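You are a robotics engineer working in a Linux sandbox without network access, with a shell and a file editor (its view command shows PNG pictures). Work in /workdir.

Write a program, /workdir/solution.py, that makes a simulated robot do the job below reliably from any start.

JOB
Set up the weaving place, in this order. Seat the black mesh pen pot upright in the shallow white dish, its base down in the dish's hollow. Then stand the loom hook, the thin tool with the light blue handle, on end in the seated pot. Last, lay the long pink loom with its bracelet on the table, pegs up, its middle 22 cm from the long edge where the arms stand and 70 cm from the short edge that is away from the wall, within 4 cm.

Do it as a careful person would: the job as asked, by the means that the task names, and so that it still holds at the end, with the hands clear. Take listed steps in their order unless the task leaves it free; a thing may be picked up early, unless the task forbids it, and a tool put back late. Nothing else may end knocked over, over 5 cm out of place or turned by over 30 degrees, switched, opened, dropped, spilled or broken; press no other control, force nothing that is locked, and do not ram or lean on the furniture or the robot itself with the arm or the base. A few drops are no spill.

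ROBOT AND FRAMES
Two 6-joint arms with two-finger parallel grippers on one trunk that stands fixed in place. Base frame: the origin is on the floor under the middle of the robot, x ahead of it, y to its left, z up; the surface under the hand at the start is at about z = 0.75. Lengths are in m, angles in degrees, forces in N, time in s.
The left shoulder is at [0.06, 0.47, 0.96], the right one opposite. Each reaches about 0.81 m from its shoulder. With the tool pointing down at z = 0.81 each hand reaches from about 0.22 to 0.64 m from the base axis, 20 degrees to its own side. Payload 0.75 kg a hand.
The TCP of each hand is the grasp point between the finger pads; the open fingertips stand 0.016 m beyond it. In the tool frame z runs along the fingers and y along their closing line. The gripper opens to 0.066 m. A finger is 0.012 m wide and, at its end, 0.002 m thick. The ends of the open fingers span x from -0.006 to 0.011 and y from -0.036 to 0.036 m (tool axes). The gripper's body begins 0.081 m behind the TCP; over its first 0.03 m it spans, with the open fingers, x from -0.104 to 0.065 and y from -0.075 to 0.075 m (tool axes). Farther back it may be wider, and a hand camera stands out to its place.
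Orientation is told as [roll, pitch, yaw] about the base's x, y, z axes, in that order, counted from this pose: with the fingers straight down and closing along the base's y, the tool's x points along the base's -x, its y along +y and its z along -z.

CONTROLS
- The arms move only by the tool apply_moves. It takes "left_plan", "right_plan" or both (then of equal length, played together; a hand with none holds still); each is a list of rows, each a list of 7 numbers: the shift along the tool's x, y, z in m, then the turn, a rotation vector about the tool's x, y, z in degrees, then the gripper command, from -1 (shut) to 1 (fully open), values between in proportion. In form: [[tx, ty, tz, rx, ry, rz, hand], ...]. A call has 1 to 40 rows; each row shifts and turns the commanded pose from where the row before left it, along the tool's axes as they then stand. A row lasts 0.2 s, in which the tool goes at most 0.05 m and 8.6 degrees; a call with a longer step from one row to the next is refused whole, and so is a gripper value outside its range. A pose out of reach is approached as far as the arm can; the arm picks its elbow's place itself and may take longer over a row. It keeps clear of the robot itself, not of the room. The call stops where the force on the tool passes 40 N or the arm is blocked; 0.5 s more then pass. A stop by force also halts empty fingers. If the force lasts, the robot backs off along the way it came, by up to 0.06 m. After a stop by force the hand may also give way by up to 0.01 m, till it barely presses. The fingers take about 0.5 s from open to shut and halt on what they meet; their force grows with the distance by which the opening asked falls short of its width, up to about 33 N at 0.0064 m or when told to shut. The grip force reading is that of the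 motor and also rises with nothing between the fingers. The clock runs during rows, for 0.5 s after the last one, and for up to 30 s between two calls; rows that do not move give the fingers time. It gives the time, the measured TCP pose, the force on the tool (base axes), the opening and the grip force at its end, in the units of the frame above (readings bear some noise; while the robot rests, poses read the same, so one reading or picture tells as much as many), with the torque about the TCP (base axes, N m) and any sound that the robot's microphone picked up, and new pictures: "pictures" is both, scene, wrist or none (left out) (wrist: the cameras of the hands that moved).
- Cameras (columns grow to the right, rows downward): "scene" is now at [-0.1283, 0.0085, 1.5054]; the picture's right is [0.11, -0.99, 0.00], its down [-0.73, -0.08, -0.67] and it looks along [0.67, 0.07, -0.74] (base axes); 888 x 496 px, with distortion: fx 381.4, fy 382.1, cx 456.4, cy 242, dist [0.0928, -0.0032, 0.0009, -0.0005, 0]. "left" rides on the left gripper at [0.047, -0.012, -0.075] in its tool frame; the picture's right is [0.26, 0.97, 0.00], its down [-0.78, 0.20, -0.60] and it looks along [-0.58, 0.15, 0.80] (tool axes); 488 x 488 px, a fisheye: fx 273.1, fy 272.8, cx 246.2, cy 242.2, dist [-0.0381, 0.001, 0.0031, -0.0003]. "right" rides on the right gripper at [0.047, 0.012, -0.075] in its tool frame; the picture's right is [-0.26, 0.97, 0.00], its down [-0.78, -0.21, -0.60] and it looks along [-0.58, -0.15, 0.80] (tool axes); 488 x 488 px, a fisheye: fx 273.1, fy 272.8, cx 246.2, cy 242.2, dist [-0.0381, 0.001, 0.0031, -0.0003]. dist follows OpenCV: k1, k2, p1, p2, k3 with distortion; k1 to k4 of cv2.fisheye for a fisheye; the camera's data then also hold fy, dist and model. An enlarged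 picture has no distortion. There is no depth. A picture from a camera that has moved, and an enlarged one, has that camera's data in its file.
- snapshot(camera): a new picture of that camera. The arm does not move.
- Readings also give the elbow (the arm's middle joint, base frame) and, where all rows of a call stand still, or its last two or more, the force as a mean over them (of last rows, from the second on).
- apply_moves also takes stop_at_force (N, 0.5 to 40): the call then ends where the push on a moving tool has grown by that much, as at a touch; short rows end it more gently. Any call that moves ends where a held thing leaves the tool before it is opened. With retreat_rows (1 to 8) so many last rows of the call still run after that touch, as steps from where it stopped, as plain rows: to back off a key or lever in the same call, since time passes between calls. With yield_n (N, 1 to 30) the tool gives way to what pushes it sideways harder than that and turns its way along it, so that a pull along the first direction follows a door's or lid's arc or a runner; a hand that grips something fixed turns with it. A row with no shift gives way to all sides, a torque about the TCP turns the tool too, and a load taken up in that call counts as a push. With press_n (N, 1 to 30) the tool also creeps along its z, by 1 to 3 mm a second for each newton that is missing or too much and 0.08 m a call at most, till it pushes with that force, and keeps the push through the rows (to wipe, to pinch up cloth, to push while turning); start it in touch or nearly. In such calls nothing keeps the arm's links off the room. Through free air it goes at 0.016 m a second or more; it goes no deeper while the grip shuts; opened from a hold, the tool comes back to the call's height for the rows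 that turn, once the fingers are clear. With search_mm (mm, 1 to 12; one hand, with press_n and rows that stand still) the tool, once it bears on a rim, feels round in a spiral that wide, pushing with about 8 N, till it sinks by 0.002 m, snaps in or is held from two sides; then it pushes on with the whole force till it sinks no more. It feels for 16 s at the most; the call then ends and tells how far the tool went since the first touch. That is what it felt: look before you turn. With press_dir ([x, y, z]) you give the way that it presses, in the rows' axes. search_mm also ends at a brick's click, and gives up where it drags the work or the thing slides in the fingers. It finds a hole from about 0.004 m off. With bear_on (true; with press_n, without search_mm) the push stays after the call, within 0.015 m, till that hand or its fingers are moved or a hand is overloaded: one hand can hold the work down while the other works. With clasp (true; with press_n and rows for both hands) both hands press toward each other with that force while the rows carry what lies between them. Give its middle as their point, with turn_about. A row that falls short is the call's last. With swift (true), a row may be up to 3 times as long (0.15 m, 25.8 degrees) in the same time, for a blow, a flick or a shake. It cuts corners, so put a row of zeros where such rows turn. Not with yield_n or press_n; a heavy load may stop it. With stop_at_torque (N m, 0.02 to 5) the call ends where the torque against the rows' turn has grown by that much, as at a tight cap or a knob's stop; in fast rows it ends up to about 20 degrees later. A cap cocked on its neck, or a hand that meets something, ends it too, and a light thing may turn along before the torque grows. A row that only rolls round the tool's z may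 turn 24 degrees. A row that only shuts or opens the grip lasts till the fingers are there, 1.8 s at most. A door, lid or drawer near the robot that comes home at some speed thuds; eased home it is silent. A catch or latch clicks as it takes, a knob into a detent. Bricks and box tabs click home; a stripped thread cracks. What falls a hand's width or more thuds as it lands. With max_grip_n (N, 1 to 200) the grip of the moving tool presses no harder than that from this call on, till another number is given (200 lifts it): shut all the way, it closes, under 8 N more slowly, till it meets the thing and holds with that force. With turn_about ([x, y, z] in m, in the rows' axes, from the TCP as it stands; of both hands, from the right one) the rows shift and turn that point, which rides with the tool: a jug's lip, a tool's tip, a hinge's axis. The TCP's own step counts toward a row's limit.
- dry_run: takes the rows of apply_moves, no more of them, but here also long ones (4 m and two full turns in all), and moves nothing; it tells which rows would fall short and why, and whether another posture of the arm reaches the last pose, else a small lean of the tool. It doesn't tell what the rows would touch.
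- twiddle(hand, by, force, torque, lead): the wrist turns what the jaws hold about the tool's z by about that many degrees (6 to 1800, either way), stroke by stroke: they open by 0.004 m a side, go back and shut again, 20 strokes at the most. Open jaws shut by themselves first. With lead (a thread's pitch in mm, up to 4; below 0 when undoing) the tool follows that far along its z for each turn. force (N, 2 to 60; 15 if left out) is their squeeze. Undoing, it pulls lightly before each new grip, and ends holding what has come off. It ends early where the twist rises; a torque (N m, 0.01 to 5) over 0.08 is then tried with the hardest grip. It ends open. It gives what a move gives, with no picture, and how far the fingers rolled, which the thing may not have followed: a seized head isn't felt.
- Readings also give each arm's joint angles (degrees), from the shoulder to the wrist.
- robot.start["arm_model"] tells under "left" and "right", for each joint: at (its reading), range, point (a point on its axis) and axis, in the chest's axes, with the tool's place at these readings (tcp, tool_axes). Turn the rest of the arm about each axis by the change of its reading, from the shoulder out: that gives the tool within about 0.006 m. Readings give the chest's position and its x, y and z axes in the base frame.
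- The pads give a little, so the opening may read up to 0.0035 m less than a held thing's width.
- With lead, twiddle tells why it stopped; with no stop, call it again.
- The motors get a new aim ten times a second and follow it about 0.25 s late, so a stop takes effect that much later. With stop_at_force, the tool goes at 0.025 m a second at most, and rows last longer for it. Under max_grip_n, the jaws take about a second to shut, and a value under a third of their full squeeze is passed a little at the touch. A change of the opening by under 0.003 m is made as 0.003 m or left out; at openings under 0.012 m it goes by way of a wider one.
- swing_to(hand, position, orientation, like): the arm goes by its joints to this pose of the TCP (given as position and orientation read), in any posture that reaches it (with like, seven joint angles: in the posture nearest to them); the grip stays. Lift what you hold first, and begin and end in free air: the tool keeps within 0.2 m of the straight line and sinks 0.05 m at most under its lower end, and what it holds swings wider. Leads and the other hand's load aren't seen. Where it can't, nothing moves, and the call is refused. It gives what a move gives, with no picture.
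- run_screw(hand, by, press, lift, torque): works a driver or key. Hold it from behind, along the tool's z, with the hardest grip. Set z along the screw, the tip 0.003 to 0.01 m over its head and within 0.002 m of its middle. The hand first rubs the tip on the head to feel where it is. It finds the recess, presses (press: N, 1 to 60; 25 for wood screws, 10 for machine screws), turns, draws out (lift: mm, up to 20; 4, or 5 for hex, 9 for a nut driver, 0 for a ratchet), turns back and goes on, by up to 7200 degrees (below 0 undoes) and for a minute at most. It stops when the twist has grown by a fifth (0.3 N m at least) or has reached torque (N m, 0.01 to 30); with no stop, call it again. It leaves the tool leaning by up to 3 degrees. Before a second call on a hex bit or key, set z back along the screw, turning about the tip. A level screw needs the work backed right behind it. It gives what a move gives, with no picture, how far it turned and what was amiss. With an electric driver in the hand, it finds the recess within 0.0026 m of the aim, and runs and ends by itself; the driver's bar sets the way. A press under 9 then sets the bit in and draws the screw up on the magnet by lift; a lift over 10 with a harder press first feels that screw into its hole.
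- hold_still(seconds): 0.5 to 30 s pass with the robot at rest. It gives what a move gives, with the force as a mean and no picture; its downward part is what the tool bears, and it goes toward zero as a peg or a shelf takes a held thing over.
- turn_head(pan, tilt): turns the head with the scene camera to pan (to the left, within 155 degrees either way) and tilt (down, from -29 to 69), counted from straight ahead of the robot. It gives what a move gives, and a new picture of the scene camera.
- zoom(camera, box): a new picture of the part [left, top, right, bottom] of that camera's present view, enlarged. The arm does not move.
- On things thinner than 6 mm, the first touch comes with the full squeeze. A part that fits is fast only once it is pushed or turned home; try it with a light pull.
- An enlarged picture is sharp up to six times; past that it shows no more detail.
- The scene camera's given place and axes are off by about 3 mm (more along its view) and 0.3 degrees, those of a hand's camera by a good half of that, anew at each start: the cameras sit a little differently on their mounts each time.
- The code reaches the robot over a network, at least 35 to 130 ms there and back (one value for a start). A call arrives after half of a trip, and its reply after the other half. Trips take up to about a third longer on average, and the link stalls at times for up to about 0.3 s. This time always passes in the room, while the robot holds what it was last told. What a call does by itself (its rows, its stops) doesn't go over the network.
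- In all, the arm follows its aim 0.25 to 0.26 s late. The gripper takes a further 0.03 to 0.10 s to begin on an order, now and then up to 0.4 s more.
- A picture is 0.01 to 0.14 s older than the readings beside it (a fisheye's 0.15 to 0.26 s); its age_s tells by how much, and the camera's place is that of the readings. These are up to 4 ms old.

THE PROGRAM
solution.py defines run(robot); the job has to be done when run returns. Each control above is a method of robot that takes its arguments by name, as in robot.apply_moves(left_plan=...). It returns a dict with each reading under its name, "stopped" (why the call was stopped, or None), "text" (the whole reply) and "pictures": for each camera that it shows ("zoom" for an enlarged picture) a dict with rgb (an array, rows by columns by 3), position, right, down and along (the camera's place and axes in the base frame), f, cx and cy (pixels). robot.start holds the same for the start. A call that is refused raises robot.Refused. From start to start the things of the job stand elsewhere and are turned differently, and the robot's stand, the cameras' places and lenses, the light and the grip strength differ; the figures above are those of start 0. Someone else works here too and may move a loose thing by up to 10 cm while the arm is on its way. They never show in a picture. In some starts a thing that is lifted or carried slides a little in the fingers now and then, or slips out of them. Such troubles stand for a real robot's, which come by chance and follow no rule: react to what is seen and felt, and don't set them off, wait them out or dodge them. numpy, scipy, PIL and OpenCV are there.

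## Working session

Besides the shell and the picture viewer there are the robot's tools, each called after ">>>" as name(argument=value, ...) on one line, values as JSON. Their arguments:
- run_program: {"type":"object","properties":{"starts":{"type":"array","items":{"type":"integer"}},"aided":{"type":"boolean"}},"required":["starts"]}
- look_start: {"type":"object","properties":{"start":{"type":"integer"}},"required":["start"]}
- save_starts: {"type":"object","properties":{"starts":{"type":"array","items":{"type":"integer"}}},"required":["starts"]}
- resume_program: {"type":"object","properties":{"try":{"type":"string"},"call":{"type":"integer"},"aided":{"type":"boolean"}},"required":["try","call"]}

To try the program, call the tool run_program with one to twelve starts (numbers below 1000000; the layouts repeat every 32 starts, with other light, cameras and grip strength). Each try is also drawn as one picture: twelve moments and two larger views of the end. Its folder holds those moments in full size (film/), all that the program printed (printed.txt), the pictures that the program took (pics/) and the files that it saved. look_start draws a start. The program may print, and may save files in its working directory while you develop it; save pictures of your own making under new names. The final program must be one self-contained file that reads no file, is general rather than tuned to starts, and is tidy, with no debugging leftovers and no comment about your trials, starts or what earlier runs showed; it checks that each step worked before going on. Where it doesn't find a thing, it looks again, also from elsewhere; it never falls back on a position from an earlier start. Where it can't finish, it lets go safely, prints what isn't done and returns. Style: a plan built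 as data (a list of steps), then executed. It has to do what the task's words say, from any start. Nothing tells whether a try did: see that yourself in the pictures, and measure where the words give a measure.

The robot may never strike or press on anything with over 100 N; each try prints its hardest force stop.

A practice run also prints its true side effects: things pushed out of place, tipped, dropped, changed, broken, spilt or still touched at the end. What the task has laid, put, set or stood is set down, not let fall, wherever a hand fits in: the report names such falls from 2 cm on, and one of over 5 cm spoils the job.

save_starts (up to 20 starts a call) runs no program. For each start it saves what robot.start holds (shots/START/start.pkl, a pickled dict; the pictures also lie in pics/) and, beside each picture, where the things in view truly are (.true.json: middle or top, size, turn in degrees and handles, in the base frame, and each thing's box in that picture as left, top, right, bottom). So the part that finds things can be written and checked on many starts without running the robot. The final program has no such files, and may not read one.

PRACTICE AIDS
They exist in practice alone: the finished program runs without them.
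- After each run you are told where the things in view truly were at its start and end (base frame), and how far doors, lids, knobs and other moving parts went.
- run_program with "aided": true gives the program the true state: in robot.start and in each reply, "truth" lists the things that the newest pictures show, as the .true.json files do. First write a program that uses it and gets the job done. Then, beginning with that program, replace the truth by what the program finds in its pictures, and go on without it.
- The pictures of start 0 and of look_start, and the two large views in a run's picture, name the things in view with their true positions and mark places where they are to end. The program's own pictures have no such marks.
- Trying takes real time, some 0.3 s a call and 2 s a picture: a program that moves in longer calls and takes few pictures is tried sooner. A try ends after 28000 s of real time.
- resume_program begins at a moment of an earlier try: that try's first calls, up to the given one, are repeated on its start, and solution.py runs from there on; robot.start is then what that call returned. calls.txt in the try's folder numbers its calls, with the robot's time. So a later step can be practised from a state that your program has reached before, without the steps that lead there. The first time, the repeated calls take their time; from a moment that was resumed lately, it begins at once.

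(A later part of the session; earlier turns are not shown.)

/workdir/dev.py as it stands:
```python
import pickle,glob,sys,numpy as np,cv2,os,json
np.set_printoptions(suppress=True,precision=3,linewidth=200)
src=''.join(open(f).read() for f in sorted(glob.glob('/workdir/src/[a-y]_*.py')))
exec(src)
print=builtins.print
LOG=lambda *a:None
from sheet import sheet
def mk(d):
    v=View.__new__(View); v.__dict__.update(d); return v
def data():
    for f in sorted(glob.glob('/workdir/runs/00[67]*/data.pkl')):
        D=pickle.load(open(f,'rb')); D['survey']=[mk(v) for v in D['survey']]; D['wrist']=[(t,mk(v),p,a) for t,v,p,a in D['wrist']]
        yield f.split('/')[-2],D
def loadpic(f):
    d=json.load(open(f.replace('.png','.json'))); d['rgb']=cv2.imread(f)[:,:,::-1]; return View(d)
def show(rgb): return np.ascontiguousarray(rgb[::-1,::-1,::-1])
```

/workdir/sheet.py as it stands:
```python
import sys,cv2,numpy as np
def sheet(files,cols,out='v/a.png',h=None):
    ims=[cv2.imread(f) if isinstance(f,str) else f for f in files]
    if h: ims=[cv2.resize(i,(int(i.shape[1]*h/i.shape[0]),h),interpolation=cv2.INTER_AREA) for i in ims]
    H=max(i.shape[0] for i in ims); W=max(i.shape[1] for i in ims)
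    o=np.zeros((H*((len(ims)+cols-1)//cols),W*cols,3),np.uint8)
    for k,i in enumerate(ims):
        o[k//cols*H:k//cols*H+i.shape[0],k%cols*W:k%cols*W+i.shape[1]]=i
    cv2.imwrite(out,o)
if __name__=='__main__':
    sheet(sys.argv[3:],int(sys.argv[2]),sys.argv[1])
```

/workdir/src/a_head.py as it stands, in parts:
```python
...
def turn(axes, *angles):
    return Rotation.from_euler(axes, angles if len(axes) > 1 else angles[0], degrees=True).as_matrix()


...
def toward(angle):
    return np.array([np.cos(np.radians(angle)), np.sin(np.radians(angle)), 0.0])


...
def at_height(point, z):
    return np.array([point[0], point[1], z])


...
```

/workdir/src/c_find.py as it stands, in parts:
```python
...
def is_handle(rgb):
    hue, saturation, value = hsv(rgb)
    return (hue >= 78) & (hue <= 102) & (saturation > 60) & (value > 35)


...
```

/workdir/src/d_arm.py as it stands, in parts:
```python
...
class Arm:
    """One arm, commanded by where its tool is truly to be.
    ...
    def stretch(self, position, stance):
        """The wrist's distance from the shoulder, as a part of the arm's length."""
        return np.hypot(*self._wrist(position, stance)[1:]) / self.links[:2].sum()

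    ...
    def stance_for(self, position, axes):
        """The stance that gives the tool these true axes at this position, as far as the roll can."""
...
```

>>> run_program(starts=[1,6,7,10], aided=true)

```text
start 1: the program ran to its end; ended at 737 s after 467 calls; force stops 0; side effects: bead tipped; bead tipped; picture: runs/013_start1/film.png
truly, at the start (base frame, m): pen pot middle [0.522, 0.166, 0.799], turned 99.0 degrees; dish top [0.36, 0.025, 0.758], turned -90.0 degrees; loom hook middle [0.367, -0.431, 0.756], turned -176.0 degrees; pot top [0.522, 0.166, 0.754], turned 99.0 degrees; pink peg loom middle [0.37, -0.118, 0.765], turned -27.0 degrees; craft table top [0.58, -0.19, 0.75], turned -90.0 degrees; letter bead middle [0.414, -0.21, 0.762], turned -169.0 degrees; letter bead middle [0.404, -0.211, 0.761], turned -65.0 degrees; letter bead middle [0.422, -0.208, 0.762], turned 10.0 degrees; letter bead middle [0.398, -0.215, 0.761], turned 116.0 degrees; letter bead middle [0.416, -0.218, 0.762], turned -61.0 degrees; letter bead middle [0.408, -0.218, 0.761], turned -2.0 degrees; letter bead middle [0.409, -0.224, 0.762], turned 0.0 degrees; letter bead middle [0.4, -0.223, 0.761], turned -83.0 degrees; starburst bracelet middle [0.37, -0.12, 0.774], turned -27.0 degrees; letter bead middle [0.403, -0.23, 0.762], turned -88.0 degrees
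truly, at the end (base frame, m): pen pot middle [0.361, 0.022, 0.814], turned 57.0 degrees; dish top [0.361, 0.022, 0.758], turned -92.0 degrees; loom hook middle [0.368, -0.419, 0.756], turned -173.0 degrees; pot top [0.363, 0.021, 0.769], turned 57.0 degrees; pink peg loom middle [0.371, -0.119, 0.765], turned -28.0 degrees; craft table top [0.58, -0.19, 0.75], turned -90.0 degrees; pencil middle [0.33, -0.53, 0.753], turned 180.0 degrees; clay pendant middle [0.388, -0.524, 0.753], turned -30.0 degrees; bead bowl middle [0.385, 0.36, 0.773], turned -90.0 degrees; felt dauber middle [0.465, -0.49, 0.782], turned -90.0 degrees; clay pendant middle [0.37, -0.604, 0.753], turned -130.0 degrees; bead scale middle [0.45, 0.535, 0.759], turned 90.0 degrees; gel pot lid middle [0.375, -0.675, 0.775], turned 90.0 degrees; blue lid middle [0.535, 0.385, 0.813], turned -90.0 degrees; pot of glazing gel middle [0.375, -0.675, 0.763], turned 90.0 degrees; tub of blue beads middle [0.535, 0.385, 0.783], turned -90.0 degrees
truly, parts that move: clear key slides from 0 (shut) to 2 (open) mm: -0 at the start, -0 to -0 on the way, -0 at the end; count key slides from 0 (shut) to 2 (open) mm: -0 at the start, -0 to -0 on the way, -0 at the end
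Trouble: the pot is no longer where it was
Trouble: the hook does not hang in the fingers as it should
Trouble: the hook does not hang in the fingers as it should
Trouble: the hook does not hang in the fingers as it should
Trouble: the hook does not hang in the fingers as it should
Trouble: the hook does not hang in the fingers as it should
Trouble: the hook does not hang in the fingers as it should
Trouble: the hook does not hang in the fingers as it should
Trouble: the hook does not hang in the fingers as it should
Trouble: the hook does not hang in the fingers as it should
Not done: stand the loom hook in the pot.
Not done: lay the loom in its place.

start 6: the program ran to its end; ended at 725 s after 426 calls; force stops 0; side effects: loom band was pushed out of place; bead box was pushed out of place; band was pushed out of place; band was pushed out of place; band was pushed out of place; band was pushed out of place; picture: runs/013_start6/film.png
truly, at the start (base frame, m): pen pot middle [0.603, 0.067, 0.799], turned 75.0 degrees; dish top [0.41, 0.025, 0.758], turned -90.0 degrees; loom hook middle [0.39, -0.352, 0.756], turned -90.0 degrees; pot top [0.603, 0.067, 0.754], turned 75.0 degrees; pink peg loom middle [0.42, -0.118, 0.765], turned -27.0 degrees; craft table top [0.63, -0.19, 0.75], turned -90.0 degrees; starburst bracelet middle [0.42, -0.12, 0.774], turned -27.0 degrees; loom band middle [0.471, -0.256, 0.764], turned -101.0 degrees; loom band middle [0.463, -0.26, 0.761], turned -88.0 degrees; loom band middle [0.487, -0.211, 0.756], turned -82.0 degrees; loom band middle [0.496, -0.246, 0.757], turned -81.0 degrees; loom band middle [0.495, -0.25, 0.758], turned -80.0 degrees; loom band middle [0.467, -0.285, 0.753], turned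 -80.0 degrees; loom band middle [0.475, -0.292, 0.754], turned -81.0 degrees; letter bead middle [0.467, -0.311, 0.755], turned 54.0 degrees; loom band middle [0.503, -0.283, 0.754], turned -80.0 degrees
truly, at the end (base frame, m): pen pot middle [0.411, 0.025, 0.814], turned 55.0 degrees; dish top [0.411, 0.025, 0.758], turned -90.0 degrees; loom hook middle [0.448, -0.402, 0.776], turned -88.0 degrees; pot top [0.412, 0.024, 0.769], turned 55.0 degrees; pink peg loom middle [0.421, -0.119, 0.765], turned -28.0 degrees; craft table top [0.63, -0.19, 0.75], turned -90.0 degrees; pencil middle [0.38, -0.53, 0.753], turned 180.0 degrees; clay pendant middle [0.438, -0.524, 0.753], turned -30.0 degrees; bead bowl middle [0.435, 0.36, 0.773], turned -90.0 degrees; clay pendant middle [0.42, -0.604, 0.753], turned -130.0 degrees; clear bead box middle [0.473, -0.416, 0.76], turned -35.0 degrees; bead scale middle [0.5, 0.535, 0.759], turned 90.0 degrees; gel pot lid middle [0.425, -0.675, 0.775], turned 90.0 degrees; pot of glazing gel middle [0.425, -0.675, 0.763], turned 90.0 degrees; felt dauber middle [0.548, -0.52, 0.782], turned -88.0 degrees; blue lid middle [0.585, 0.385, 0.813], turned -90.0 degrees
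truly, parts that move: count key slides from 0 (shut) to 2 (open) mm: -0 at the start, -0 to -0 on the way, -0 at the end; clear key slides from 0 (shut) to 2 (open) mm: -0 at the start, -0 to -0 on the way, -0 at the end; ink pad lid turns from 0 (shut) to 180 (open) degrees: 180 at the start, 180 to 180 on the way, 180 at the end
Trouble: the hook does not hang in the fingers as it should
Trouble: the hook does not hang in the fingers as it should
Trouble: the hook does not hang in the fingers as it should
Trouble: the hook is no longer where it was
Trouble: the hook does not hang in the fingers as it should
Trouble: the hook does not hang in the fingers as it should
Trouble: the hook does not hang in the fingers as it should
Trouble: the hook does not hang in the fingers as it should
Trouble: the hook does not hang in the fingers as it should
Trouble: the hook does not hang in the fingers as it should
Trouble: the hook does not hang in the fingers as it should
Not done: stand the loom hook in the pot.
Not done: lay the loom in its place.

start 7: the program ran to its end; ended at 307 s after 224 calls; force stops 0; side effects: none; picture: runs/013_start7/film.png
truly, at the start (base frame, m): pen pot middle [0.485, -0.101, 0.799], turned -62.0 degrees; dish top [0.31, 0.025, 0.758], turned -90.0 degrees; loom hook middle [0.29, -0.352, 0.756], turned -90.0 degrees; pot top [0.485, -0.101, 0.754], turned -62.0 degrees; pink peg loom middle [0.32, -0.118, 0.765], turned -27.0 degrees; craft table top [0.53, -0.19, 0.75], turned -90.0 degrees; count key middle [0.384, 0.148, 0.78], slid to -0.0 (shut 0.0, open 0.002); bead dish middle [0.31, 0.025, 0.762], turned -90.0 degrees; clear key middle [0.386, 0.18, 0.78], slid to -0.0 (shut 0.0, open 0.002);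 rubber band middle [0.304, 0.102, 0.751]; band counter middle [0.37, 0.16, 0.764], turned 90.0 degrees; rubber band middle [0.304, 0.124, 0.751]; rubber band middle [0.275, 0.102, 0.751]; rubber band middle [0.278, 0.124, 0.751]; rubber band middle [0.303, 0.145, 0.751]; rubber band middle [0.276, 0.147, 0.751]
truly, at the end (base frame, m): pen pot middle [0.311, 0.024, 0.814], turned -33.0 degrees; dish top [0.311, 0.024, 0.758], turned -90.0 degrees; loom hook middle [0.305, 0.027, 0.828], turned -17.0 degrees; pot top [0.314, 0.021, 0.769], turned -33.0 degrees; pink peg loom middle [0.467, -0.045, 0.765], turned -40.0 degrees; craft table top [0.53, -0.19, 0.75], turned -90.0 degrees; pencil middle [0.28, -0.53, 0.753], turned 180.0 degrees; felt dauber middle [0.415, -0.49, 0.782], turned -90.0 degrees; clay pendant middle [0.338, -0.524, 0.753], turned -30.0 degrees; bead bowl middle [0.335, 0.36, 0.773], turned -90.0 degrees; bead scale middle [0.4, 0.535, 0.759], turned 90.0 degrees; blue lid middle [0.485, 0.385, 0.813], turned -90.0 degrees; clay pendant middle [0.32, -0.604, 0.753], turned -130.0 degrees; gel pot lid middle [0.325, -0.675, 0.775], turned 90.0 degrees; tub of blue beads middle [0.485, 0.385, 0.783], turned -90.0 degrees; pot of glazing gel middle [0.325, -0.675, 0.763], turned 90.0 degrees
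truly, parts that move: count key slides from 0 (shut) to 2 (open) mm: -0 at the start, -0 to -0 on the way, -0 at the end; clear key slides from 0 (shut) to 2 (open) mm: -0 at the start, -0 to -0 on the way, -0 at the end; ink pad lid turns from 0 (shut) to 180 (open) degrees: 180 at the start, 180 to 180 on the way, 180 at the end; press lever turns from 0 (shut) to 62 (open) degrees: -0 at the start, -0 to -0 on the way, -0 at the end
Trouble: the pot is no longer where it was

start 10: the program ran to its end; ended at 249 s after 179 calls; force stops 0; side effects: none; picture: runs/013_start10/film.png
truly, at the start (base frame, m): pen pot middle [0.59, 0.043, 0.799], turned -63.0 degrees; dish top [0.41, 0.025, 0.758], turned -90.0 degrees; loom hook middle [0.39, -0.352, 0.756], turned -90.0 degrees; pink peg loom middle [0.42, -0.118, 0.765], turned -27.0 degrees; craft table top [0.63, -0.19, 0.75], turned -90.0 degrees; starburst bracelet middle [0.42, -0.12, 0.774], turned -27.0 degrees; bead scale middle [0.5, 0.535, 0.759], turned 90.0 degrees; clear bead box middle [0.525, -0.295, 0.76], turned -80.0 degrees; bead scale tare button middle [0.586, 0.59, 0.769], slid to -0.0 (shut 0.0, open 0.002); bead dish middle [0.41, 0.025, 0.762], turned -90.0 degrees; bead bowl middle [0.435, 0.36, 0.773], turned -90.0 degrees; felt dauber middle [0.515, -0.49, 0.782], turned -90.0 degrees; bead box lid middle [0.664, -0.27, 0.759], turned to 186.0 degrees (shut 0.0, open 186.0); rubber band middle [0.375, 0.102, 0.751]; rubber band middle [0.404, 0.102, 0.751]; blue lid middle [0.585, 0.385, 0.813], turned -90.0 degrees
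truly, at the end (base frame, m): pen pot middle [0.682, 0.095, 0.799], turned -44.0 degrees; dish top [0.41, 0.025, 0.758], turned -90.0 degrees; loom hook middle [0.39, -0.352, 0.756], turned -90.0 degrees; pink peg loom middle [0.42, -0.118, 0.765], turned -27.0 degrees; craft table top [0.63, -0.19, 0.75], turned -90.0 degrees; pencil middle [0.38, -0.53, 0.753], turned 180.0 degrees; bead bowl middle [0.435, 0.36, 0.773], turned -90.0 degrees; clay pendant middle [0.438, -0.525, 0.753], turned -30.0 degrees; clay pendant middle [0.42, -0.604, 0.753], turned -130.0 degrees; felt dauber middle [0.515, -0.49, 0.782], turned -90.0 degrees; bead scale middle [0.5, 0.535, 0.759], turned 90.0 degrees; gel pot lid middle [0.425, -0.675, 0.775], turned 90.0 degrees; pot of glazing gel middle [0.425, -0.675, 0.763], turned 90.0 degrees; blue lid middle [0.585, 0.385, 0.813], turned -90.0 degrees; teaspoon middle [0.44, 0.255, 0.757], turned -10.0 degrees; tub of blue beads middle [0.585, 0.385, 0.783], turned -90.0 degrees
truly, parts that move: bead scale tare button slides from 0 (shut) to 2 (open) mm: -0 at the start, -0 to -0 on the way, -0 at the end; bead box lid turns from 0 (shut) to 186 (open) degrees: 186 at the start, 186 to 186 on the way, 186 at the end; count key slides from 0 (shut) to 2 (open) mm: -0 at the start, -0 to -0 on the way, -0 at the end; clear key slides from 0 (shut) to 2 (open) mm: -0 at the start, -0 to -0 on the way, -0 at the end; ink pad lid turns from 0 (shut) to 180 (open) degrees: 180 at the start, 180 to 180 on the way, 180 at the end
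Trouble: the pot is no longer where it was
Trouble: the pot does not hang in the fingers as it should
Trouble: the hand camera does not recognise the table
Trouble: the hand camera does not recognise the table
Trouble: the hand camera does not recognise the table
Trouble: the hand camera does not recognise the table
Trouble: the hand camera does not recognise the table
Trouble: the hand camera does not recognise the table
Trouble: the hand camera does not recognise the table
Trouble: the hand camera does not recognise the table
Trouble: the hand camera does not recognise the table
Trouble: the hand camera does not recognise the table
Not done: seat the pen pot in the dish.
Not done: stand the loom hook in the pot.
Not done: lay the loom in its place.
```

```bash
cd /workdir && for s in 1 6 7; do echo == $s; grep -A200 "Going to stand" runs/013_start$s/log.txt | grep -E "TRUTH|ways|Trouble|closed|STOP|Going|trace_hook|look left" | cut -c1-170 | head -22; done; echo == 10; grep -vE "dish fits" runs/013_start10/log.txt | cut -c1-170 | head -48
```

```text
== 1
Going to stand the loom hook in the pot.
   look left True [ 1.709 -0.969  7.385] [ 0.135 -2.782 -5.922]
   trace_hook [((462), (465), 465, 88), ((531), (535), 535, 88)] [-4.262 -2.782 -1.155] [ 0.041 -0.586 -0.418]
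   trace_hook [((453), (455), 455, 87), ((541), (544), 544, 89)] [-0.348  0.43   0.908] [-0.007  0.093  0.254]
   closed 0.011 33.0
   TRUTH hook taken est-true [ 5.9 -1.6 -0.3] tilt 0 yaw -175.0 [0.75, 0.763]
   look left True [0.392 6.436 5.598] [-0.588 -2.465 -6.003]
   trace_hook [((115), (145), 329, 34), ((698), (711), 1139, 99)] [-30.916  39.818   0.718] [ -8.849 -18.218   6.781]
   ways [ 0.158 -0.111 -0.981] None
Trouble: the hook does not hang in the fingers as it should
Going to stand the loom hook in the pot.
   look left True [0.461 6.294 5.803] [-0.588 -2.425 -6.035]
   trace_hook [((461), (466), 466, 89), ((535), (540), 540, 88)] [-4.192 -2.432 -0.492] [ 0.041 -0.571 -0.201]
   trace_hook [((453), (455), 455, 87), ((530), (535), 535, 89)] [-0.001  0.009 -0.013] [ 0.009 -0.119 -0.035]
   closed 0.011 32.5
   TRUTH hook taken est-true [ 5.5 -1.9 -0.6] tilt 0 yaw -174.0 [0.75, 0.762]
   look left True [0.298 6.481 5.579] [-0.546 -2.416 -6.007]
   trace_hook [((170), (171), 331, 86), ((676), (688), 1100, 88)] [-37.06   23.584   1.493] [-0.647  1.703 -0.23 ]
   TRUTH held hook seen est-true [3.5 3.6 2.3] tilt 90 yaw -24.0 [0.896, 1.04]
   ways [ 0.161 -0.106 -0.981] [ 0.149 -0.077 -0.986]
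   look left True [0.611 6.622 5.741] [-0.527 -2.45  -6.011]
   trace_hook [((0), (0), 272, 0), ((906), (906), 906, 9)] [ 37.444 178.28   53.805] [ -3.934 -76.425  56.368]
== 6
Going to stand the loom hook in the pot.
   look left True [-1.11  -0.065  3.85 ] [-0.08  -0.955  1.137]
   trace_hook [((489), (492), 501, 88), ((524), (525), 537, 87)] [-1.922 -1.344 -1.66 ] [-0.839  0.001 -0.432]
   trace_hook [((492), (496), 520, 88), ((546), (549), 579, 89)] [ 0.082  0.144 -0.016] [-0.027 -0.001  0.184]
   closed 0.011 28.2
   TRUTH hook taken est-true [ 1.7  3.8 -1.8] tilt 0 yaw -91.0 [0.75, 0.763]
   look left True [-1.845  2.748  4.433] [-0.072 -0.646  1.135]
   trace_hook [((0), (0), 247, 0), ((972), (972), 972, 62)] [ 38.238 183.104  22.05 ] [-1.434 -5.078 52.255]
   ways [ 0.153 -0.118 -0.981] None
Trouble: the hook does not hang in the fingers as it should
Going to stand the loom hook in the pot.
   look left True [-1.869  2.729  4.62 ] [-0.066 -0.613  1.134]
   trace_hook [((489), (494), 503, 88), ((528), (528), 540, 88)] [-1.952 -1.301 -1.687] [-0.254  0.002 -0.186]
   trace_hook [((497), (497), 515, 88), ((546), (547), 562, 89)] [ 0.098  0.    -0.026] [-0.03  0.    0.28]
   closed 0.011 28.2
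   TRUTH hook taken est-true [ 1.6  3.7 -1.7] tilt 0 yaw -91.0 [0.75, 0.762]
   look left True [-2.108  2.791  4.572] [-0.081 -0.622  1.119]
   trace_hook [((0), (0), 248, 0), ((963), (963), 963, 78)] [ 13.917 182.466  36.682] [-0.168 96.086 43.349]
   ways [ 0.156 -0.116 -0.981] None
Trouble: the hook does not hang in the fingers as it should
Going to stand the loom hook in the pot.
   look left True [-1.945  2.866  4.623] [-0.077 -0.629  1.098]
== 7
Going to stand the loom hook in the pot.
   look left True [0. 0. 0.] [0. 0. 0.]
   trace_hook [((481), (482), 491, 87), ((517), (517), 526, 87)] [-1.956 -0.936 -2.005] [-0.581 -0.001 -0.028]
   trace_hook [((484), (484), 502, 88), ((534), (537), 571, 88)] [0.023 0.073 0.073] [ 0.143  0.003 -0.37 ]
   closed 0.011 24.0
   TRUTH hook taken est-true [ 1.5  5.1 -2.1] tilt 0 yaw -89.0 [0.75, 0.762]
   look left True [-1.6    3.097 -4.019] [-2.153  0.491  2.24 ]
   trace_hook [((128), (128), 206, 84), ((576), (582), 913, 88)] [-5.482  5.045  0.519] [1.115 3.601 0.092]
   TRUTH held hook seen est-true [-0.5  4.7  0.3] tilt 92 yaw -10.0 [0.897, 1.041]
   ways [ 0.17  -0.097 -0.981] [ 0.19  -0.034 -0.981]
   look left True [-1.529  3.152 -3.922] [-2.153  0.491  2.246]
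   trace_hook [((122), (122), 183, 84), ((521), (529), 863, 86)] [-0.403 -0.053  0.988] [-0.342 -0.046 -0.055]
   TRUTH held hook seen est-true [-1.4  4.6  2.3] tilt 89 yaw -28.0 [0.879, 1.023]
   ways [ 0.175 -0.09  -0.98 ] [ 0.169 -0.091 -0.981]
   look left True [-1.505  3.201 -3.839] [-2.154  0.503  2.238]
   trace_hook [((96), (99), 99, 78), ((504), (505), 896, 94)] [-0.737  1.06  -0.328] [-1.444 -2.939  0.197]
   TRUTH held hook seen est-true [-1.   4.4  3. ] tilt 89 yaw -27.0 [0.814, 0.957]
   ways [ 0.177 -0.09  -0.98 ] [ 0.152 -0.142 -0.978]
   TRUTH hook down est-true [-0.4  3.1  2.6] tilt 93 yaw -9.0 [0.766, 0.91]
Going to seat the pen pot in the dish.
   look left True [-1.461  3.202 -3.905] [-2.156  0.504  2.244]
   look left True [-1.278 -1.89  -1.862] [-1.375 -0.056  3.265]
== 10
   trace_pot [2.1 0.4 0.4 0.4] [0.81 0.61 0.71] [ 1.6 -0.5  0. ] [ 0.2 -0.1]
   seated? [181.258  17.926  -0.   ] [ 0.217 -0.149]
Going to seat the pen pot in the dish.
   move 12.2 left [0.538 0.136 0.99 ] [43.7  0.  -0. ] err [-0.7 -0.5  0.2] [-0.1 -0.  -0.3] open 0.034
   move 14.3 left [0.622 0.077 0.921] [43.7  0.  -0. ] err [-0.4  0.6  0. ] [-0.1 -0.  -0. ] open 0.034
   look left True [0. 0. 0.] [0. 0. 0.]
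   trace_pot [0.3] [0.06 0.08 0.07 0.   0.1  0.  ] [-17.4  17.6  25. ] [ -0.8 -13.5]
Trouble: the pot is no longer where it was
   move 17.9 left [0.594 0.106 0.99 ] [43.7  0.  -0. ] err [ 0.   1.2 -0.3] [-0.2 -0.2  0.1] open 0.034
   trace_pot [2.2 0.4 0.5 0.3] [0.78 0.62 0.81] [0.4 0.5 0. ] [0.4 0.1]
   seated? [243.959  86.909  -0.   ] [0.402 0.135]
Going to seat the pen pot in the dish.
   move 29.5 left [0.587 0.197 0.99 ] [49.4  0.  -5.8] err [-0.5  1.1  0. ] [-0.1 -0.   0. ] open 0.034
   move 31.8 left [0.68  0.149 0.921] [49.4  0.  -5.8] err [ 0.4  2.3 -0.8] [-0.4 -0.  -0.2] open 0.034
   look left True [0.714 8.08  0.029] [-0.315  1.701  5.004]
   trace_pot [2.8] [0.5  0.81 0.79 0.38 0.15 0.18] [-0.7  0.9  0.2] [ 0.7 -0.2]
   move 34.7 left [0.68  0.149 0.886] [48.9  0.  -5.2] err [ 0.2  1.1 -0.6] [-0.2  0.   0.2] open 0.034
   look left True [ 2.504  8.526 -1.116] [0.163 1.593 5.063]
   trace_pot [3.2] [0.43 0.74 0.69 0.6  0.64 0.11] [ 0.9 -0.1 -0.3] [0.1 0. ]
   move 37.3 left [0.68  0.15  0.869] [49.3  0.  -5.2] err [-0.9  0.1 -1. ] [-0.2  0.1 -0.1] open 0.034
   move 38.9 left [0.68  0.15  0.839] [49.3  0.  -5.2] err [-1.1 -1.   1.2] [0.1 0.  0.1] open 0.034
   move 40.3 left [0.68  0.15  0.831] [49.3  0.  -5.2] err [ 2.3 -1.7  9.5] [ 0.7 -0.2 -0.6] open 0.034
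   closed 0.01 25.4
   move 44.0 left [0.683 0.148 0.888] [50.5  0.  -5.1] err [-0.2  0.9 -3.3] [-0.4 -0.2  0.3] open 0.004
   look left True [ 2.383  8.072 -2.264] [0.11  1.364 5.199]
   trace_pot [0.9] [0.14 0.25 0.08 0.17 0.21 0.07] [ 3.7 -8.8 -3.7] [1.6 5.9]
   trace_pot [0.9 1.4 0.7 1.  1.  0.8 1.  1.2 0.9 1.2 0.7 0.9 0.7 0.5 0.7] [0.21 0.42 0.15 0.24 0.29 0.11] [ 18.7 -13.8  -1.8] [-5.3  7.8]
Trouble: the pot does not hang in the fingers as it should
   move 54.0 left [0.683 0.148 0.841] [50.5  0.  -5.1] err [1.7 0.5 4.6] [ 0.2 -0.3 -0.1] open 0.004
   move 58.1 left [0.657 0.162 0.99 ] [50.5  0.  -5.1] err [0.7 0.5 0.8] [-0.2 -0.1  0.2] open 0.028
   trace_pot [2.3 0.4 0.5 0.3] [0.85 0.65 0.78] [-0.5  0.4 -0. ] [ 0.6 -0.3]
   seated? [273.123  70.748  -0.   ] [ 0.635 -0.295]
Going to seat the pen pot in the dish.
   move 71.0 left [0.613 0.183 0.99 ] [63.9  0.  -5.1] err [ 0.4 -0.1 -0.2] [ 0.  -0.  -0.4] open 0.034
   move 73.3 left [0.71  0.132 0.921] [63.9  0.  -5.1] err [-1.   1.  -1.7] [-0.3  0.2  0.4] open 0.034
   look left False [ 2.635  7.943 -2.144] [0.241 1.582 5.113]
Trouble: the hand camera does not recognise the table
   move 76.3 left [0.692 0.142 0.99 ] [63.9  0.  -5.1] err [-0.5  0.3 -0.6] [-0.2  0.2  0.1] open 0.034
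   trace_pot [2.3 0.4 0.4 0.3] [0.86 0.67 0.78] [-0.5  0.5 -0. ] [ 0.6 -0.3]
   seated? [273.129  70.861  -0.   ] [ 0.635 -0.342]
Going to seat the pen pot in the dish.
   move 89.4 left [0.613 0.183 0.99 ] [63.9  0.  -5. ] err [-0.6 -0.7 -0.9] [-0.2 -0.  -0.4] open 0.034
   move 91.8 left [0.71  0.132 0.921] [63.9  0.  -5. ] err [-0.3  0.3 -1.2] [-0.3  0.4 -0. ] open 0.034
   look left False [ 2.635  7.943 -2.144] [0.241 1.582 5.113]
Trouble: the hand camera does not recognise the table
   move 94.8 left [0.684 0.146 0.99 ] [63.9  0.  -5. ] err [-0.5 -1.  -1.4] [-0.4  0.2  0.3] open 0.034
   trace_pot [2.3 0.4 0.5 0.3] [0.86 0.65 0.79] [-0.5  0.3 -0. ] [ 0.6 -0.3]
   seated? [273.103  70.726  -0.   ] [ 0.62  -0.266]
```

```bash
cd /workdir && cat > t14.py <<'EOF'
from dev import *
ims=[]
for r in sys.argv[1:]:
  for z,w,g,res in pickle.load(open(f'runs/{r}/cases.pkl','rb')):
    if isinstance(g,tuple):
        for v in (mk(z),mk(w)):
            im=v.rgb[:,:,::-1].copy(); im[is_handle(v.rgb)]=(255,0,255); ims.append(cv2.resize(im,(640,480)) if not v.fisheye else im)
        break
sheet(ims,4,'v/a.png',h=480)
EOF
python t14.py 013_start1 013_start6; grep -n -E "Going|Trouble|hook taken|STOP" runs/013_start6/log.txt | cut -c1-150 | head -24
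```

```text
4:Going to seat the pen pot in the dish.
43:Going to stand the loom hook in the pot.
62:   TRUTH hook taken est-true [ 1.7  3.8 -1.8] tilt 0 yaw -91.0 [0.75, 0.763]
70:Trouble: the hook does not hang in the fingers as it should
81:Going to stand the loom hook in the pot.
98:   TRUTH hook taken est-true [ 1.6  3.7 -1.7] tilt 0 yaw -91.0 [0.75, 0.762]
106:Trouble: the hook does not hang in the fingers as it should
118:Going to stand the loom hook in the pot.
135:   TRUTH hook taken est-true [ 2.4  4.4 -1.4] tilt 0 yaw -92.0 [0.75, 0.762]
143:Trouble: the hook does not hang in the fingers as it should
154:Going to stand the loom hook in the pot.
165:Trouble: the hook is no longer where it was
171:Going to stand the loom hook in the pot.
188:   TRUTH hook taken est-true [ 2.   2.9 -1.7] tilt 0 yaw -86.0 [0.75, 0.763]
196:Trouble: the hook does not hang in the fingers as it should
207:Going to stand the loom hook in the pot.
225:   TRUTH hook taken est-true [ 1.5  3.2 -1.7] tilt 1 yaw -87.0 [0.75, 0.763]
233:Trouble: the hook does not hang in the fingers as it should
244:Going to stand the loom hook in the pot.
259:   TRUTH hook taken est-true [-0.3  3.7 -1. ] tilt 1 yaw -87.0 [0.77, 0.783]
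267:Trouble: the hook does not hang in the fingers as it should
278:Going to stand the loom hook in the pot.
293:   TRUTH hook taken est-true [ 1.   2.8 -0.9] tilt 0 yaw -88.0 [0.77, 0.782]
301:Trouble: the hook does not hang in the fingers as it should
```

View /workdir/v/a.png

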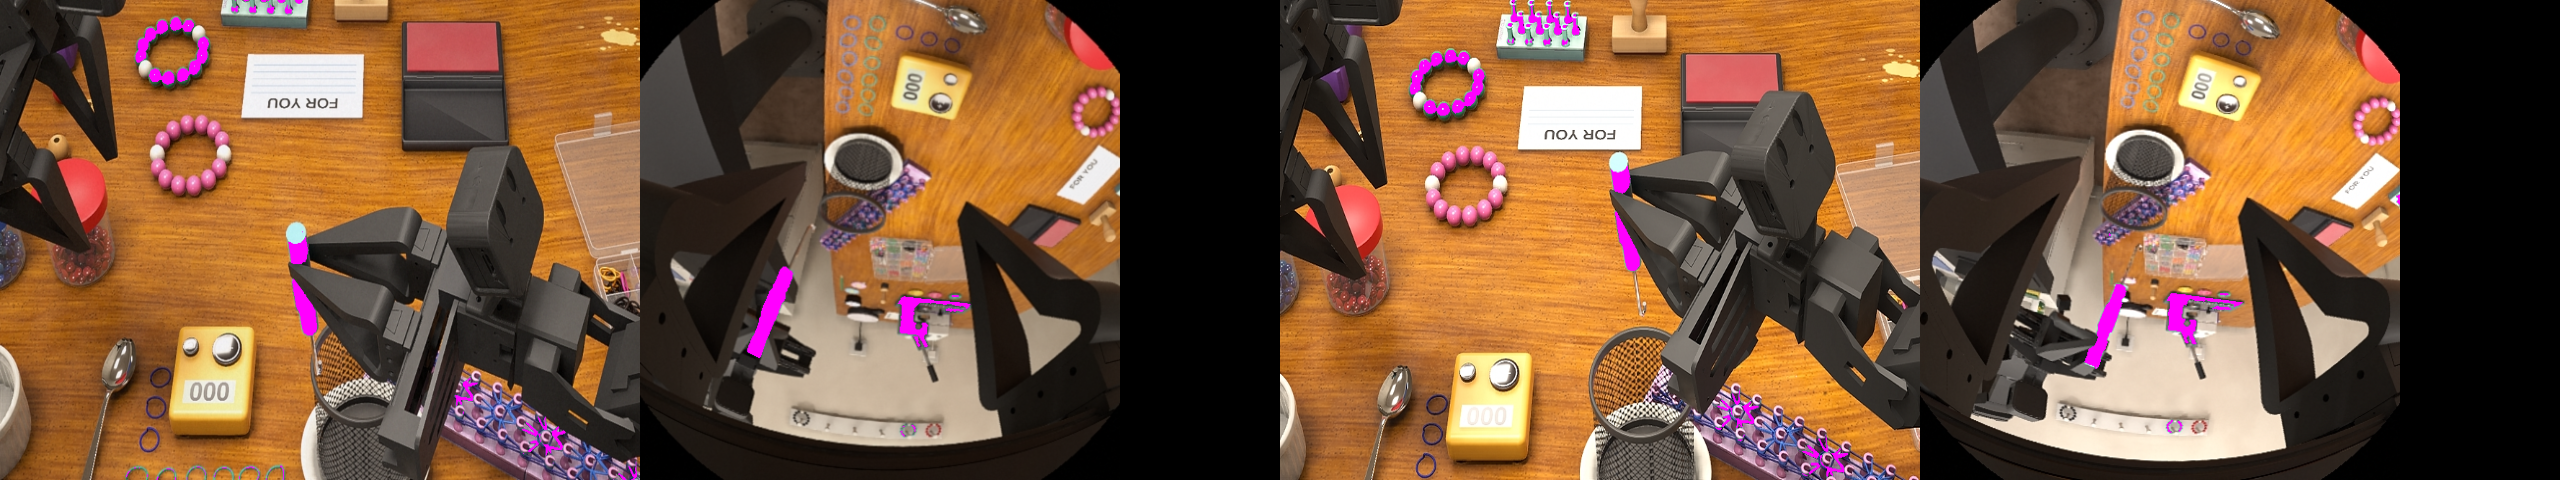

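```bash
cd /workdir && sed -n '154,170p;218,262p' runs/013_start6/log.txt | cut -c1-150; ls runs/013_start6/pics | grep scene.png | tr '\n' ' '
```

```text
Going to stand the loom hook in the pot.
   hook votes -20.119 -21.589 0.088
   move 255.3 left [0.418 0.219 0.99 ] [ 9.9 22.8 63.5] err [0.5 1.2 0.4] [ 0.3 -0.4  0.1] open 0.066
   look left True [-2.133  2.669  4.741] [-0.059 -0.626  1.1  ]
   move 261.2 right [ 0.349 -0.321  0.99 ] [  0.5   0.6 -63.4] err [ 0.1  0.1 -1.1] [-0.1 -0.   0.1] open 0.028
   move 263.4 right [ 0.4   -0.294  0.868] [  0.5   0.6 -63.4] err [-0.  -0.3 -0.1] [ 0.  -0.1 -0.2] open 0.028
   look right True [ 1.125  0.894 -0.236] [-0.622  0.485  2.184]
   trace_hook [((496), (499), 523, 88), ((524), (524), 533, 87)] [-1.821 -0.877 -1.729] [-0.261  0.006  0.103]
   move 266.4 right [ 0.398 -0.295  0.818] [  0.5   0.8 -62.8] err [0.9 0.7 0.4] [ 0.2 -0.1  0.1] open 0.028
   look right True [1.197 1.399 0.073] [-0.787  0.497  1.963]
   trace_hook [((375), (459), 508, 73), ((417), (549), 577, 84)] [ 28.511 -38.099 -38.211] [2.393 0.509 5.179]
Trouble: the hook is no longer where it was
   move 272.3 right [ 0.399 -0.295  0.99 ] [  0.5   0.8 -62.8] err [-0.7 -0.5 -0.3] [ 0.1 -0.  -0.1] open 0.028
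   dish fits [np.float64(0.94), np.float64(0.22), np.float64(0.15)]
   trace_pot [1.2 0.4 1.5 0.5] [0.61 0.29 0.57] [-13.5  -3.6  15. ] [-0.8  0.7]
   seated? [-0.947 -1.256 15.   ] [-0.836  0.696]
   standing cover 0.0 [0.006 0.    0.004] [0.244 0.012 0.97 ]
   move 362.3 right [ 0.419 -0.343  0.803] [  0.5   0.7 -75.6] err [ 1.4  0.2 -0.3] [-0.   0.  -0.1] open 0.028
   move 363.9 right [ 0.419 -0.343  0.776] [  0.5   0.7 -75.6] err [ 1.2 -0.4  0.9] [ 0.3  0.1 -0. ] open 0.028
   move 365.3 right [ 0.419 -0.343  0.766] [  0.5   0.7 -75.6] err [0.9 0.2 0.5] [0.2 0.1 0.1] open 0.028
   touched -1.503 [4.63, 0.84, 5.7]
   move 366.5 right [ 0.419 -0.343  0.768] [  0.5   0.7 -75.6] err [-2.6 -0.9 -1.8] [-0.8  0.1  0.1] open 0.028
   move 367.7 right [ 0.419 -0.343  0.768] [  0.5   0.7 -75.6] err [ 0.  -1.  -0.5] [-0.1  0.1 -0.5] open 0.028
   closed 0.011 28.3
   TRUTH hook taken est-true [ 1.5  3.2 -1.7] tilt 1 yaw -87.0 [0.75, 0.763]
   move 371.4 right [ 0.418 -0.344  0.848] [  0.5   0.  -75.6] err [ 0.7 -1.  -0.2] [0.  0.  0.1] open 0.011
   move 376.4 right [ 0.481 -0.037  0.932] [ 55.3   0.  -13.4] err [-0.4 -0.1 -1.9] [-0.3 -0.2  0.1] open 0.011
   move 379.2 right [ 0.433 -0.003  1.022] [ 91.1   0.  -13.5] err [ 0.7  0.1 -1.1] [-0.3 -0.  -0.3] open 0.011
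   move 381.1 right [0.386 0.031 1.023] [ 90.    0.  -13.5] err [-0.6  0.1 -2.7] [-0.4 -0.1  0.1] open 0.011
   look left True [-1.898  2.89   4.71 ] [-0.071 -0.641  1.143]
   trace_hook [((83), (177), 297, 23), ((390), (809), 1016, 99)] [30.599 42.007  0.721] [16.933 35.426 43.615]
   ways [ 0.155 -0.117 -0.981] None
Trouble: the hook does not hang in the fingers as it should
   move 384.0 right [0.386 0.031 1.023] [ 90.    0.  -13.5] err [-0.6  0.6 -0.3] [-0.2  0.1 -0. ] open 0.011
   move 385.8 right [ 0.433 -0.003  1.022] [ 91.1   0.  -13.5] err [ 0.6 -0.5 -1.7] [-0.4 -0.1  0.1] open 0.011
   move 388.6 right [ 0.481 -0.037  0.932] [ 55.3   0.  -13.4] err [-0.6 -1.2 -1.4] [-0.4  0.2  0.1] open 0.011
   move 393.8 right [ 0.418 -0.344  0.848] [  0.5   0.  -75.6] err [0.7 0.2 0.8] [ 0.3 -0.1 -0.4] open 0.011
   move 396.0 right [ 0.418 -0.344  0.768] [  0.5   0.7 -75.6] err [ 8.1  5.6 16.9] [ 2.2 -0.3  0.1] open 0.011
   move 402.3 right [ 0.43  -0.339  0.99 ] [  0.5   0.7 -75.6] err [ 0.3 -0.2 -0.2] [ 0.2 -0.  -0.1] open 0.035
   dish fits [np.float64(0.94), np.float64(0.21), np.float64(0.17)]
   trace_pot [1.1 0.4 1.4 0.5] [0.62 0.42 0.4 ] [-12.3  -2.7  15. ] [-2.2  0.1]
   seated? [ 0.25  -0.445 15.   ] [-2.185  0.094]
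   standing cover 0.0 [0.006 0.    0.004] [0.222 0.002 0.975]
Going to stand the loom hook in the pot.
   hook votes -21.553 -20.707 0.092
   move 414.8 left [0.418 0.219 0.99 ] [ 9.9 22.8 63.4] err [1.2 1.4 0.6] [ 0.1 -0.2  0.1] open 0.066
   look left True [-1.937  2.9    4.803] [-0.029 -0.612  1.116]
   move 420.1 right [ 0.388 -0.367  0.99 ] [  0.5   0.7 -79.5] err [ 0.5  1.  -0.6] [ 0.  -0.2  0.1] open 0.028
   move 422.3 right [ 0.446 -0.349  0.868] [  0.5   0.7 -79.5] err [-0.1 -0.   0.7] [-0.1  0.1 -0.2] open 0.028
   look right True [1.249 1.196 0.197] [-0.707  0.481  2.191]
   trace_hook [((537), (548), 548, 89), ((667), (680), 689, 84)] [-17.5     6.995  18.852] [-1.227 -0.07   0.79 ]
   move 425.1 right [ 0.429 -0.342  0.837] [  0.4   0.9 -76.2] err [1.  1.  1.1] [ 0.3 -0.1  0.1] open 0.028
   look right True [1.319 2.044 0.242] [-0.9    0.443  1.945]
   trace_hook [((516), (526), 526, 89), ((555), (563), 572, 90)] [ 0.067  1.269 -0.226] [0.141 0.01  0.002]
   move 427.7 right [ 0.429 -0.341  0.821] [  0.4   0.8 -76.3] err [0.6 0.6 0.6] [-0.   0.   0.3] open 0.028
   move 429.3 right [ 0.429 -0.341  0.794] [  0.4   0.8 -76.3] err [1.6 1.1 0.6] [ 0.1 -0.1  0.1] open 0.028
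   move 430.7 right [ 0.429 -0.341  0.786] [  0.4   0.8 -76.3] err [1.7 0.7 0.4] [ 0.  -0.1 -0.1] open 0.028
   closed 0.011 28.1
   TRUTH hook taken est-true [-0.3  3.7 -1. ] tilt 1 yaw -87.0 [0.77, 0.783]
   move 434.6 right [ 0.431 -0.341  0.866] [  0.4   0.  -76.3] err [ 0.  -0.4 -0.2] [-0.2 -0.1  0.2] open 0.011
   move 439.6 right [ 0.484 -0.035  0.933] [ 55.7   0.  -13.2] err [-0.4  0.3 -0.2] [0.  0.1 0.3] open 0.011
   move 442.4 right [ 0.436 -0.001  1.024] [ 91.7   0.  -13.3] err [ 0.4  0.4 -1.4] [-0.3 -0.  -0.1] open 0.011
000_scene.png 003_scene.png 005_scene.png 028_scene.png 034_scene.png 038_scene.png 041_scene.png 048_scene.png 050_scene.png 075_scene.png 096_scene.png 098_scene.png 119_scene.png 139_scene.png 141_scene.png 161_scene.png 179_scene.png 181_scene.png 198_scene.png 200_scene.png 219_scene.png 237_scene.png 239_scene.png 259_scene.png 276_scene.png 278_scene.png 296_scene.png 313_scene.png 315_scene.png 333_scene.png 350_scene.png 352_scene.png 369_scene.png 386_scene.png 388_scene.png 405_scene.png 422_scene.png 424_scene.png 441_scene.png 457_scene.png 459_scene.png 
```

```bash
cd /workdir && cat > t15.py <<'EOF'
from dev import *
class R: pass
r=R(); r.start=pickle.load(open('shots/0/start.pkl','rb'))
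a=Arm(r,'right'); print(a.links,a.shoulder)
for d in np.arange(0.60,0.82,0.02):
    out=[]
    for z,lim in ((0.91,0.92),(0.85,0.93),(0.85,0.95)):
        p=at_height(a.shoulder+d*toward(40),z)
        out.append(next((t for t in range(0,90) if a.stretch(p,(t,0,0))<lim),None))
    print(round(d,2),out)
ds=[]
for s in range(32):
    T=json.load(open(glob.glob(f'shots/{s}/pics/*scene.true.json')[0])); T=T if isinstance(T,list) else T.get('things',T)
    p=[t for t in T if t['name']=='pen pot'][0]['centre']
    ds.append(min(np.hypot(p[0]-.06,p[1]-.47),np.hypot(p[0]-.06,p[1]+.47)))
print(np.sort(ds).round(3))
for lean in (18,24,28,32,36):
    p=np.array([0.57,-0.04,0.80]); axes=turn("ZY",55,180-lean); print(lean,a.stretch(p,a.stance_for(p,axes)))
EOF
python t15.py
```

```text
[0.306 0.3   0.2  ] [ 0.06 -0.47  0.96]
0.6 [18, 13, 9]
0.62 [24, 19, 15]
0.64 [29, 24, 21]
0.66 [35, 31, 27]
0.68 [42, 37, 33]
0.7 [49, 44, 40]
0.72 [57, 52, 47]
0.74 [67, 63, 56]
0.76 [None, None, 69]
0.78 [None, None, None]
0.8 [None, None, None]
[0.523 0.553 0.563 0.573 0.584 0.586 0.59  0.613 0.622 0.625 0.626 0.636 0.636 0.647 0.648 0.655 0.656 0.659 0.661 0.668 0.669 0.669 0.67  0.672 0.676 0.677 0.68  0.681 0.688 0.696 0.7   0.707]
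18 1.0043971250912387
24 0.9730031768571793
28 0.9528994685288402
32 0.9336248910972009
36 0.9153285711797867
```

```bash
cd /workdir && grep -E "hook taken|TRUTH held|Trouble|Going|0\.76[0-9]\] .*open 0.01" runs/013_start1/log.txt | cut -c1-130 | head -50; grep -A12 "TRUTH hook down" runs/013_start7/log.txt | cut -c1-150
```

```text
Going to seat the pen pot in the dish.
Trouble: the pot is no longer where it was
Going to seat the pen pot in the dish.
   TRUTH held pot est-true [6.5 3.2 0.4] tilt 9 yaw 108.0 [0.781, 0.896]
   TRUTH held pot est-true [5.7 1.9 0.1] tilt 0 yaw 74.0 [0.796, 0.894]
   TRUTH held pot est-true [ 5.2 -0.5  0.9] tilt 0 yaw 76.0 [0.776, 0.874]
Going to stand the loom hook in the pot.
   TRUTH hook taken est-true [ 5.9 -1.6 -0.3] tilt 0 yaw -175.0 [0.75, 0.763]
Trouble: the hook does not hang in the fingers as it should
   move 134.1 right [ 0.425 -0.429  0.768] [-0.3 -5.3  9.6] err [ 1.1 -0.6  2. ] [ 0.4 -0.1 -0.1] open 0.011
Going to stand the loom hook in the pot.
   TRUTH hook taken est-true [ 5.5 -1.9 -0.6] tilt 0 yaw -174.0 [0.75, 0.762]
   TRUTH held hook seen est-true [3.5 3.6 2.3] tilt 90 yaw -24.0 [0.896, 1.04]
Trouble: the hook does not hang in the fingers as it should
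   move 203.7 right [ 0.426 -0.428  0.768] [-0.2 -5.3  9.3] err [ 1.1 -0.9  1.9] [ 0.2 -0.   0.1] open 0.011
Going to stand the loom hook in the pot.
   TRUTH hook taken est-true [ 7.9 -2.8 -1.5] tilt 1 yaw -174.0 [0.75, 0.763]
Trouble: the hook does not hang in the fingers as it should
   move 266.9 right [ 0.424 -0.426  0.768] [-0.2 -5.3  9.2] err [0.5 0.1 0.6] [0.2 0.3 0.1] open 0.011
Going to seat the pen pot in the dish.
   TRUTH held pot est-true [ 5.4  1.5 -0.6] tilt 8 yaw 80.0 [0.806, 0.915]
   TRUTH held pot est-true [4.9 1.4 1. ] tilt 0 yaw 68.0 [0.796, 0.894]
   TRUTH held pot est-true [7.3 2.3 0.4] tilt 1 yaw 71.0 [0.777, 0.878]
Going to stand the loom hook in the pot.
   TRUTH hook taken est-true [ 5.9 -2.4 -0.5] tilt 1 yaw -174.0 [0.75, 0.762]
   TRUTH held hook seen est-true [4.  2.4 1.8] tilt 113 yaw 45.0 [0.903, 1.041]
Trouble: the hook does not hang in the fingers as it should
   move 387.6 right [ 0.426 -0.423  0.768] [-0.2 -5.3  9.4] err [ 3.  -0.6  4.1] [ 0.5 -0.  -0.1] open 0.011
Going to stand the loom hook in the pot.
   TRUTH hook taken est-true [ 6.4 -2.  -0.4] tilt 0 yaw -174.0 [0.75, 0.762]
Trouble: the hook does not hang in the fingers as it should
   move 454.2 right [ 0.427 -0.422  0.768] [-0.2 -5.3  9.7] err [1.3 0.2 0.1] [ 0.5  0.2 -0. ] open 0.011
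Going to stand the loom hook in the pot.
   TRUTH hook taken est-true [ 5.3 -1.  -0.2] tilt 1 yaw -173.0 [0.75, 0.763]
Trouble: the hook does not hang in the fingers as it should
   move 520.8 right [ 0.427 -0.42   0.768] [-0.2 -5.3  9.3] err [ 3.1 -1.   1.6] [ 0.4 -0.1 -0.4] open 0.011
Going to stand the loom hook in the pot.
   TRUTH hook taken est-true [ 5.5 -3.  -0.4] tilt 0 yaw -172.0 [0.75, 0.762]
   TRUTH held hook seen est-true [3.8 3.4 2.2] tilt 95 yaw 4.0 [0.894, 1.039]
Trouble: the hook does not hang in the fingers as it should
   move 590.7 right [ 0.428 -0.418  0.768] [-0.2 -5.3  8.3] err [ 1.6 -0.   2.4] [0.4 0.2 0.3] open 0.011
Going to stand the loom hook in the pot.
   TRUTH hook taken est-true [ 5.9 -2.1 -0.4] tilt 0 yaw -172.0 [0.75, 0.762]
Trouble: the hook does not hang in the fingers as it should
   move 655.1 right [ 0.428 -0.417  0.768] [-0.2 -5.3  8.3] err [1.5 0.2 1. ] [ 0.2 -0.   0.1] open 0.011
Going to stand the loom hook in the pot.
   TRUTH hook taken est-true [ 7.3 -2.7 -0.5] tilt 1 yaw -171.0 [0.75, 0.763]
   TRUTH held hook seen est-true [3.8 3.8 2.7] tilt 91 yaw -18.0 [0.895, 1.039]
Trouble: the hook does not hang in the fingers as it should
   move 723.7 right [ 0.424 -0.414  0.768] [-0.2 -5.3  8.4] err [ 1.2 -0.6  2.7] [ 0.4 -0.  -0.2] open 0.011
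   TRUTH hook down est-true [-0.4  3.1  2.6] tilt 93 yaw -9.0 [0.766, 0.91]
   move 134.8 right [ 0.266 -0.045  0.905] [88.7  0.  -8.1] err [-0.9  0.6 -5. ] [-0.6 -0.3  0.1] open 0.035
   move 136.0 left [0.349 0.216 0.99 ] [ 8.8 23.5 68.8] err [0.1 0.  0.2] [ 0.1 -0.3  0.1] open 0.066
   move 139.7 right [ 0.265 -0.044  0.99 ] [88.7  0.  -8.1] err [-0.9  1.  -3.7] [-0.3 -0.1 -0.1] open 0.035
   dish fits [np.float64(0.69), np.float64(0.18), np.float64(0.15)]
   trace_pot [0.4 1.3 1.1 0.4] [0.54 0.12 0.62] [-381.7 -209.8   -0. ] [-0.8 -1.2]
   seated? [8.095 2.161 0.   ] [-0.783 -1.242]
Going to seat the pen pot in the dish.
   move 152.4 left [0.307 0.114 0.99 ] [29.9  0.  -3.3] err [ 0.8  1.  -1.9] [-0.   0.2 -0.1] open 0.034
   move 154.4 left [0.35  0.051 0.922] [29.9  0.  -3.3] err [-1.6 -0.3 -1.7] [-0.   0.1  0.1] open 0.034
   look left True [-1.461  3.202 -3.905] [-2.156  0.504  2.244]
   trace_pot [2.5] [0.31 0.5  0.32 0.57 0.51 0.29] [-8.9  0.8 14.2] [-0.7 -2.5]
   move 157.5 left [0.343 0.049 0.901] [28.3  0.  -1.7] err [-0.3 -0.8  0.2] [-0.  -0.1 -0.4] open 0.034
```

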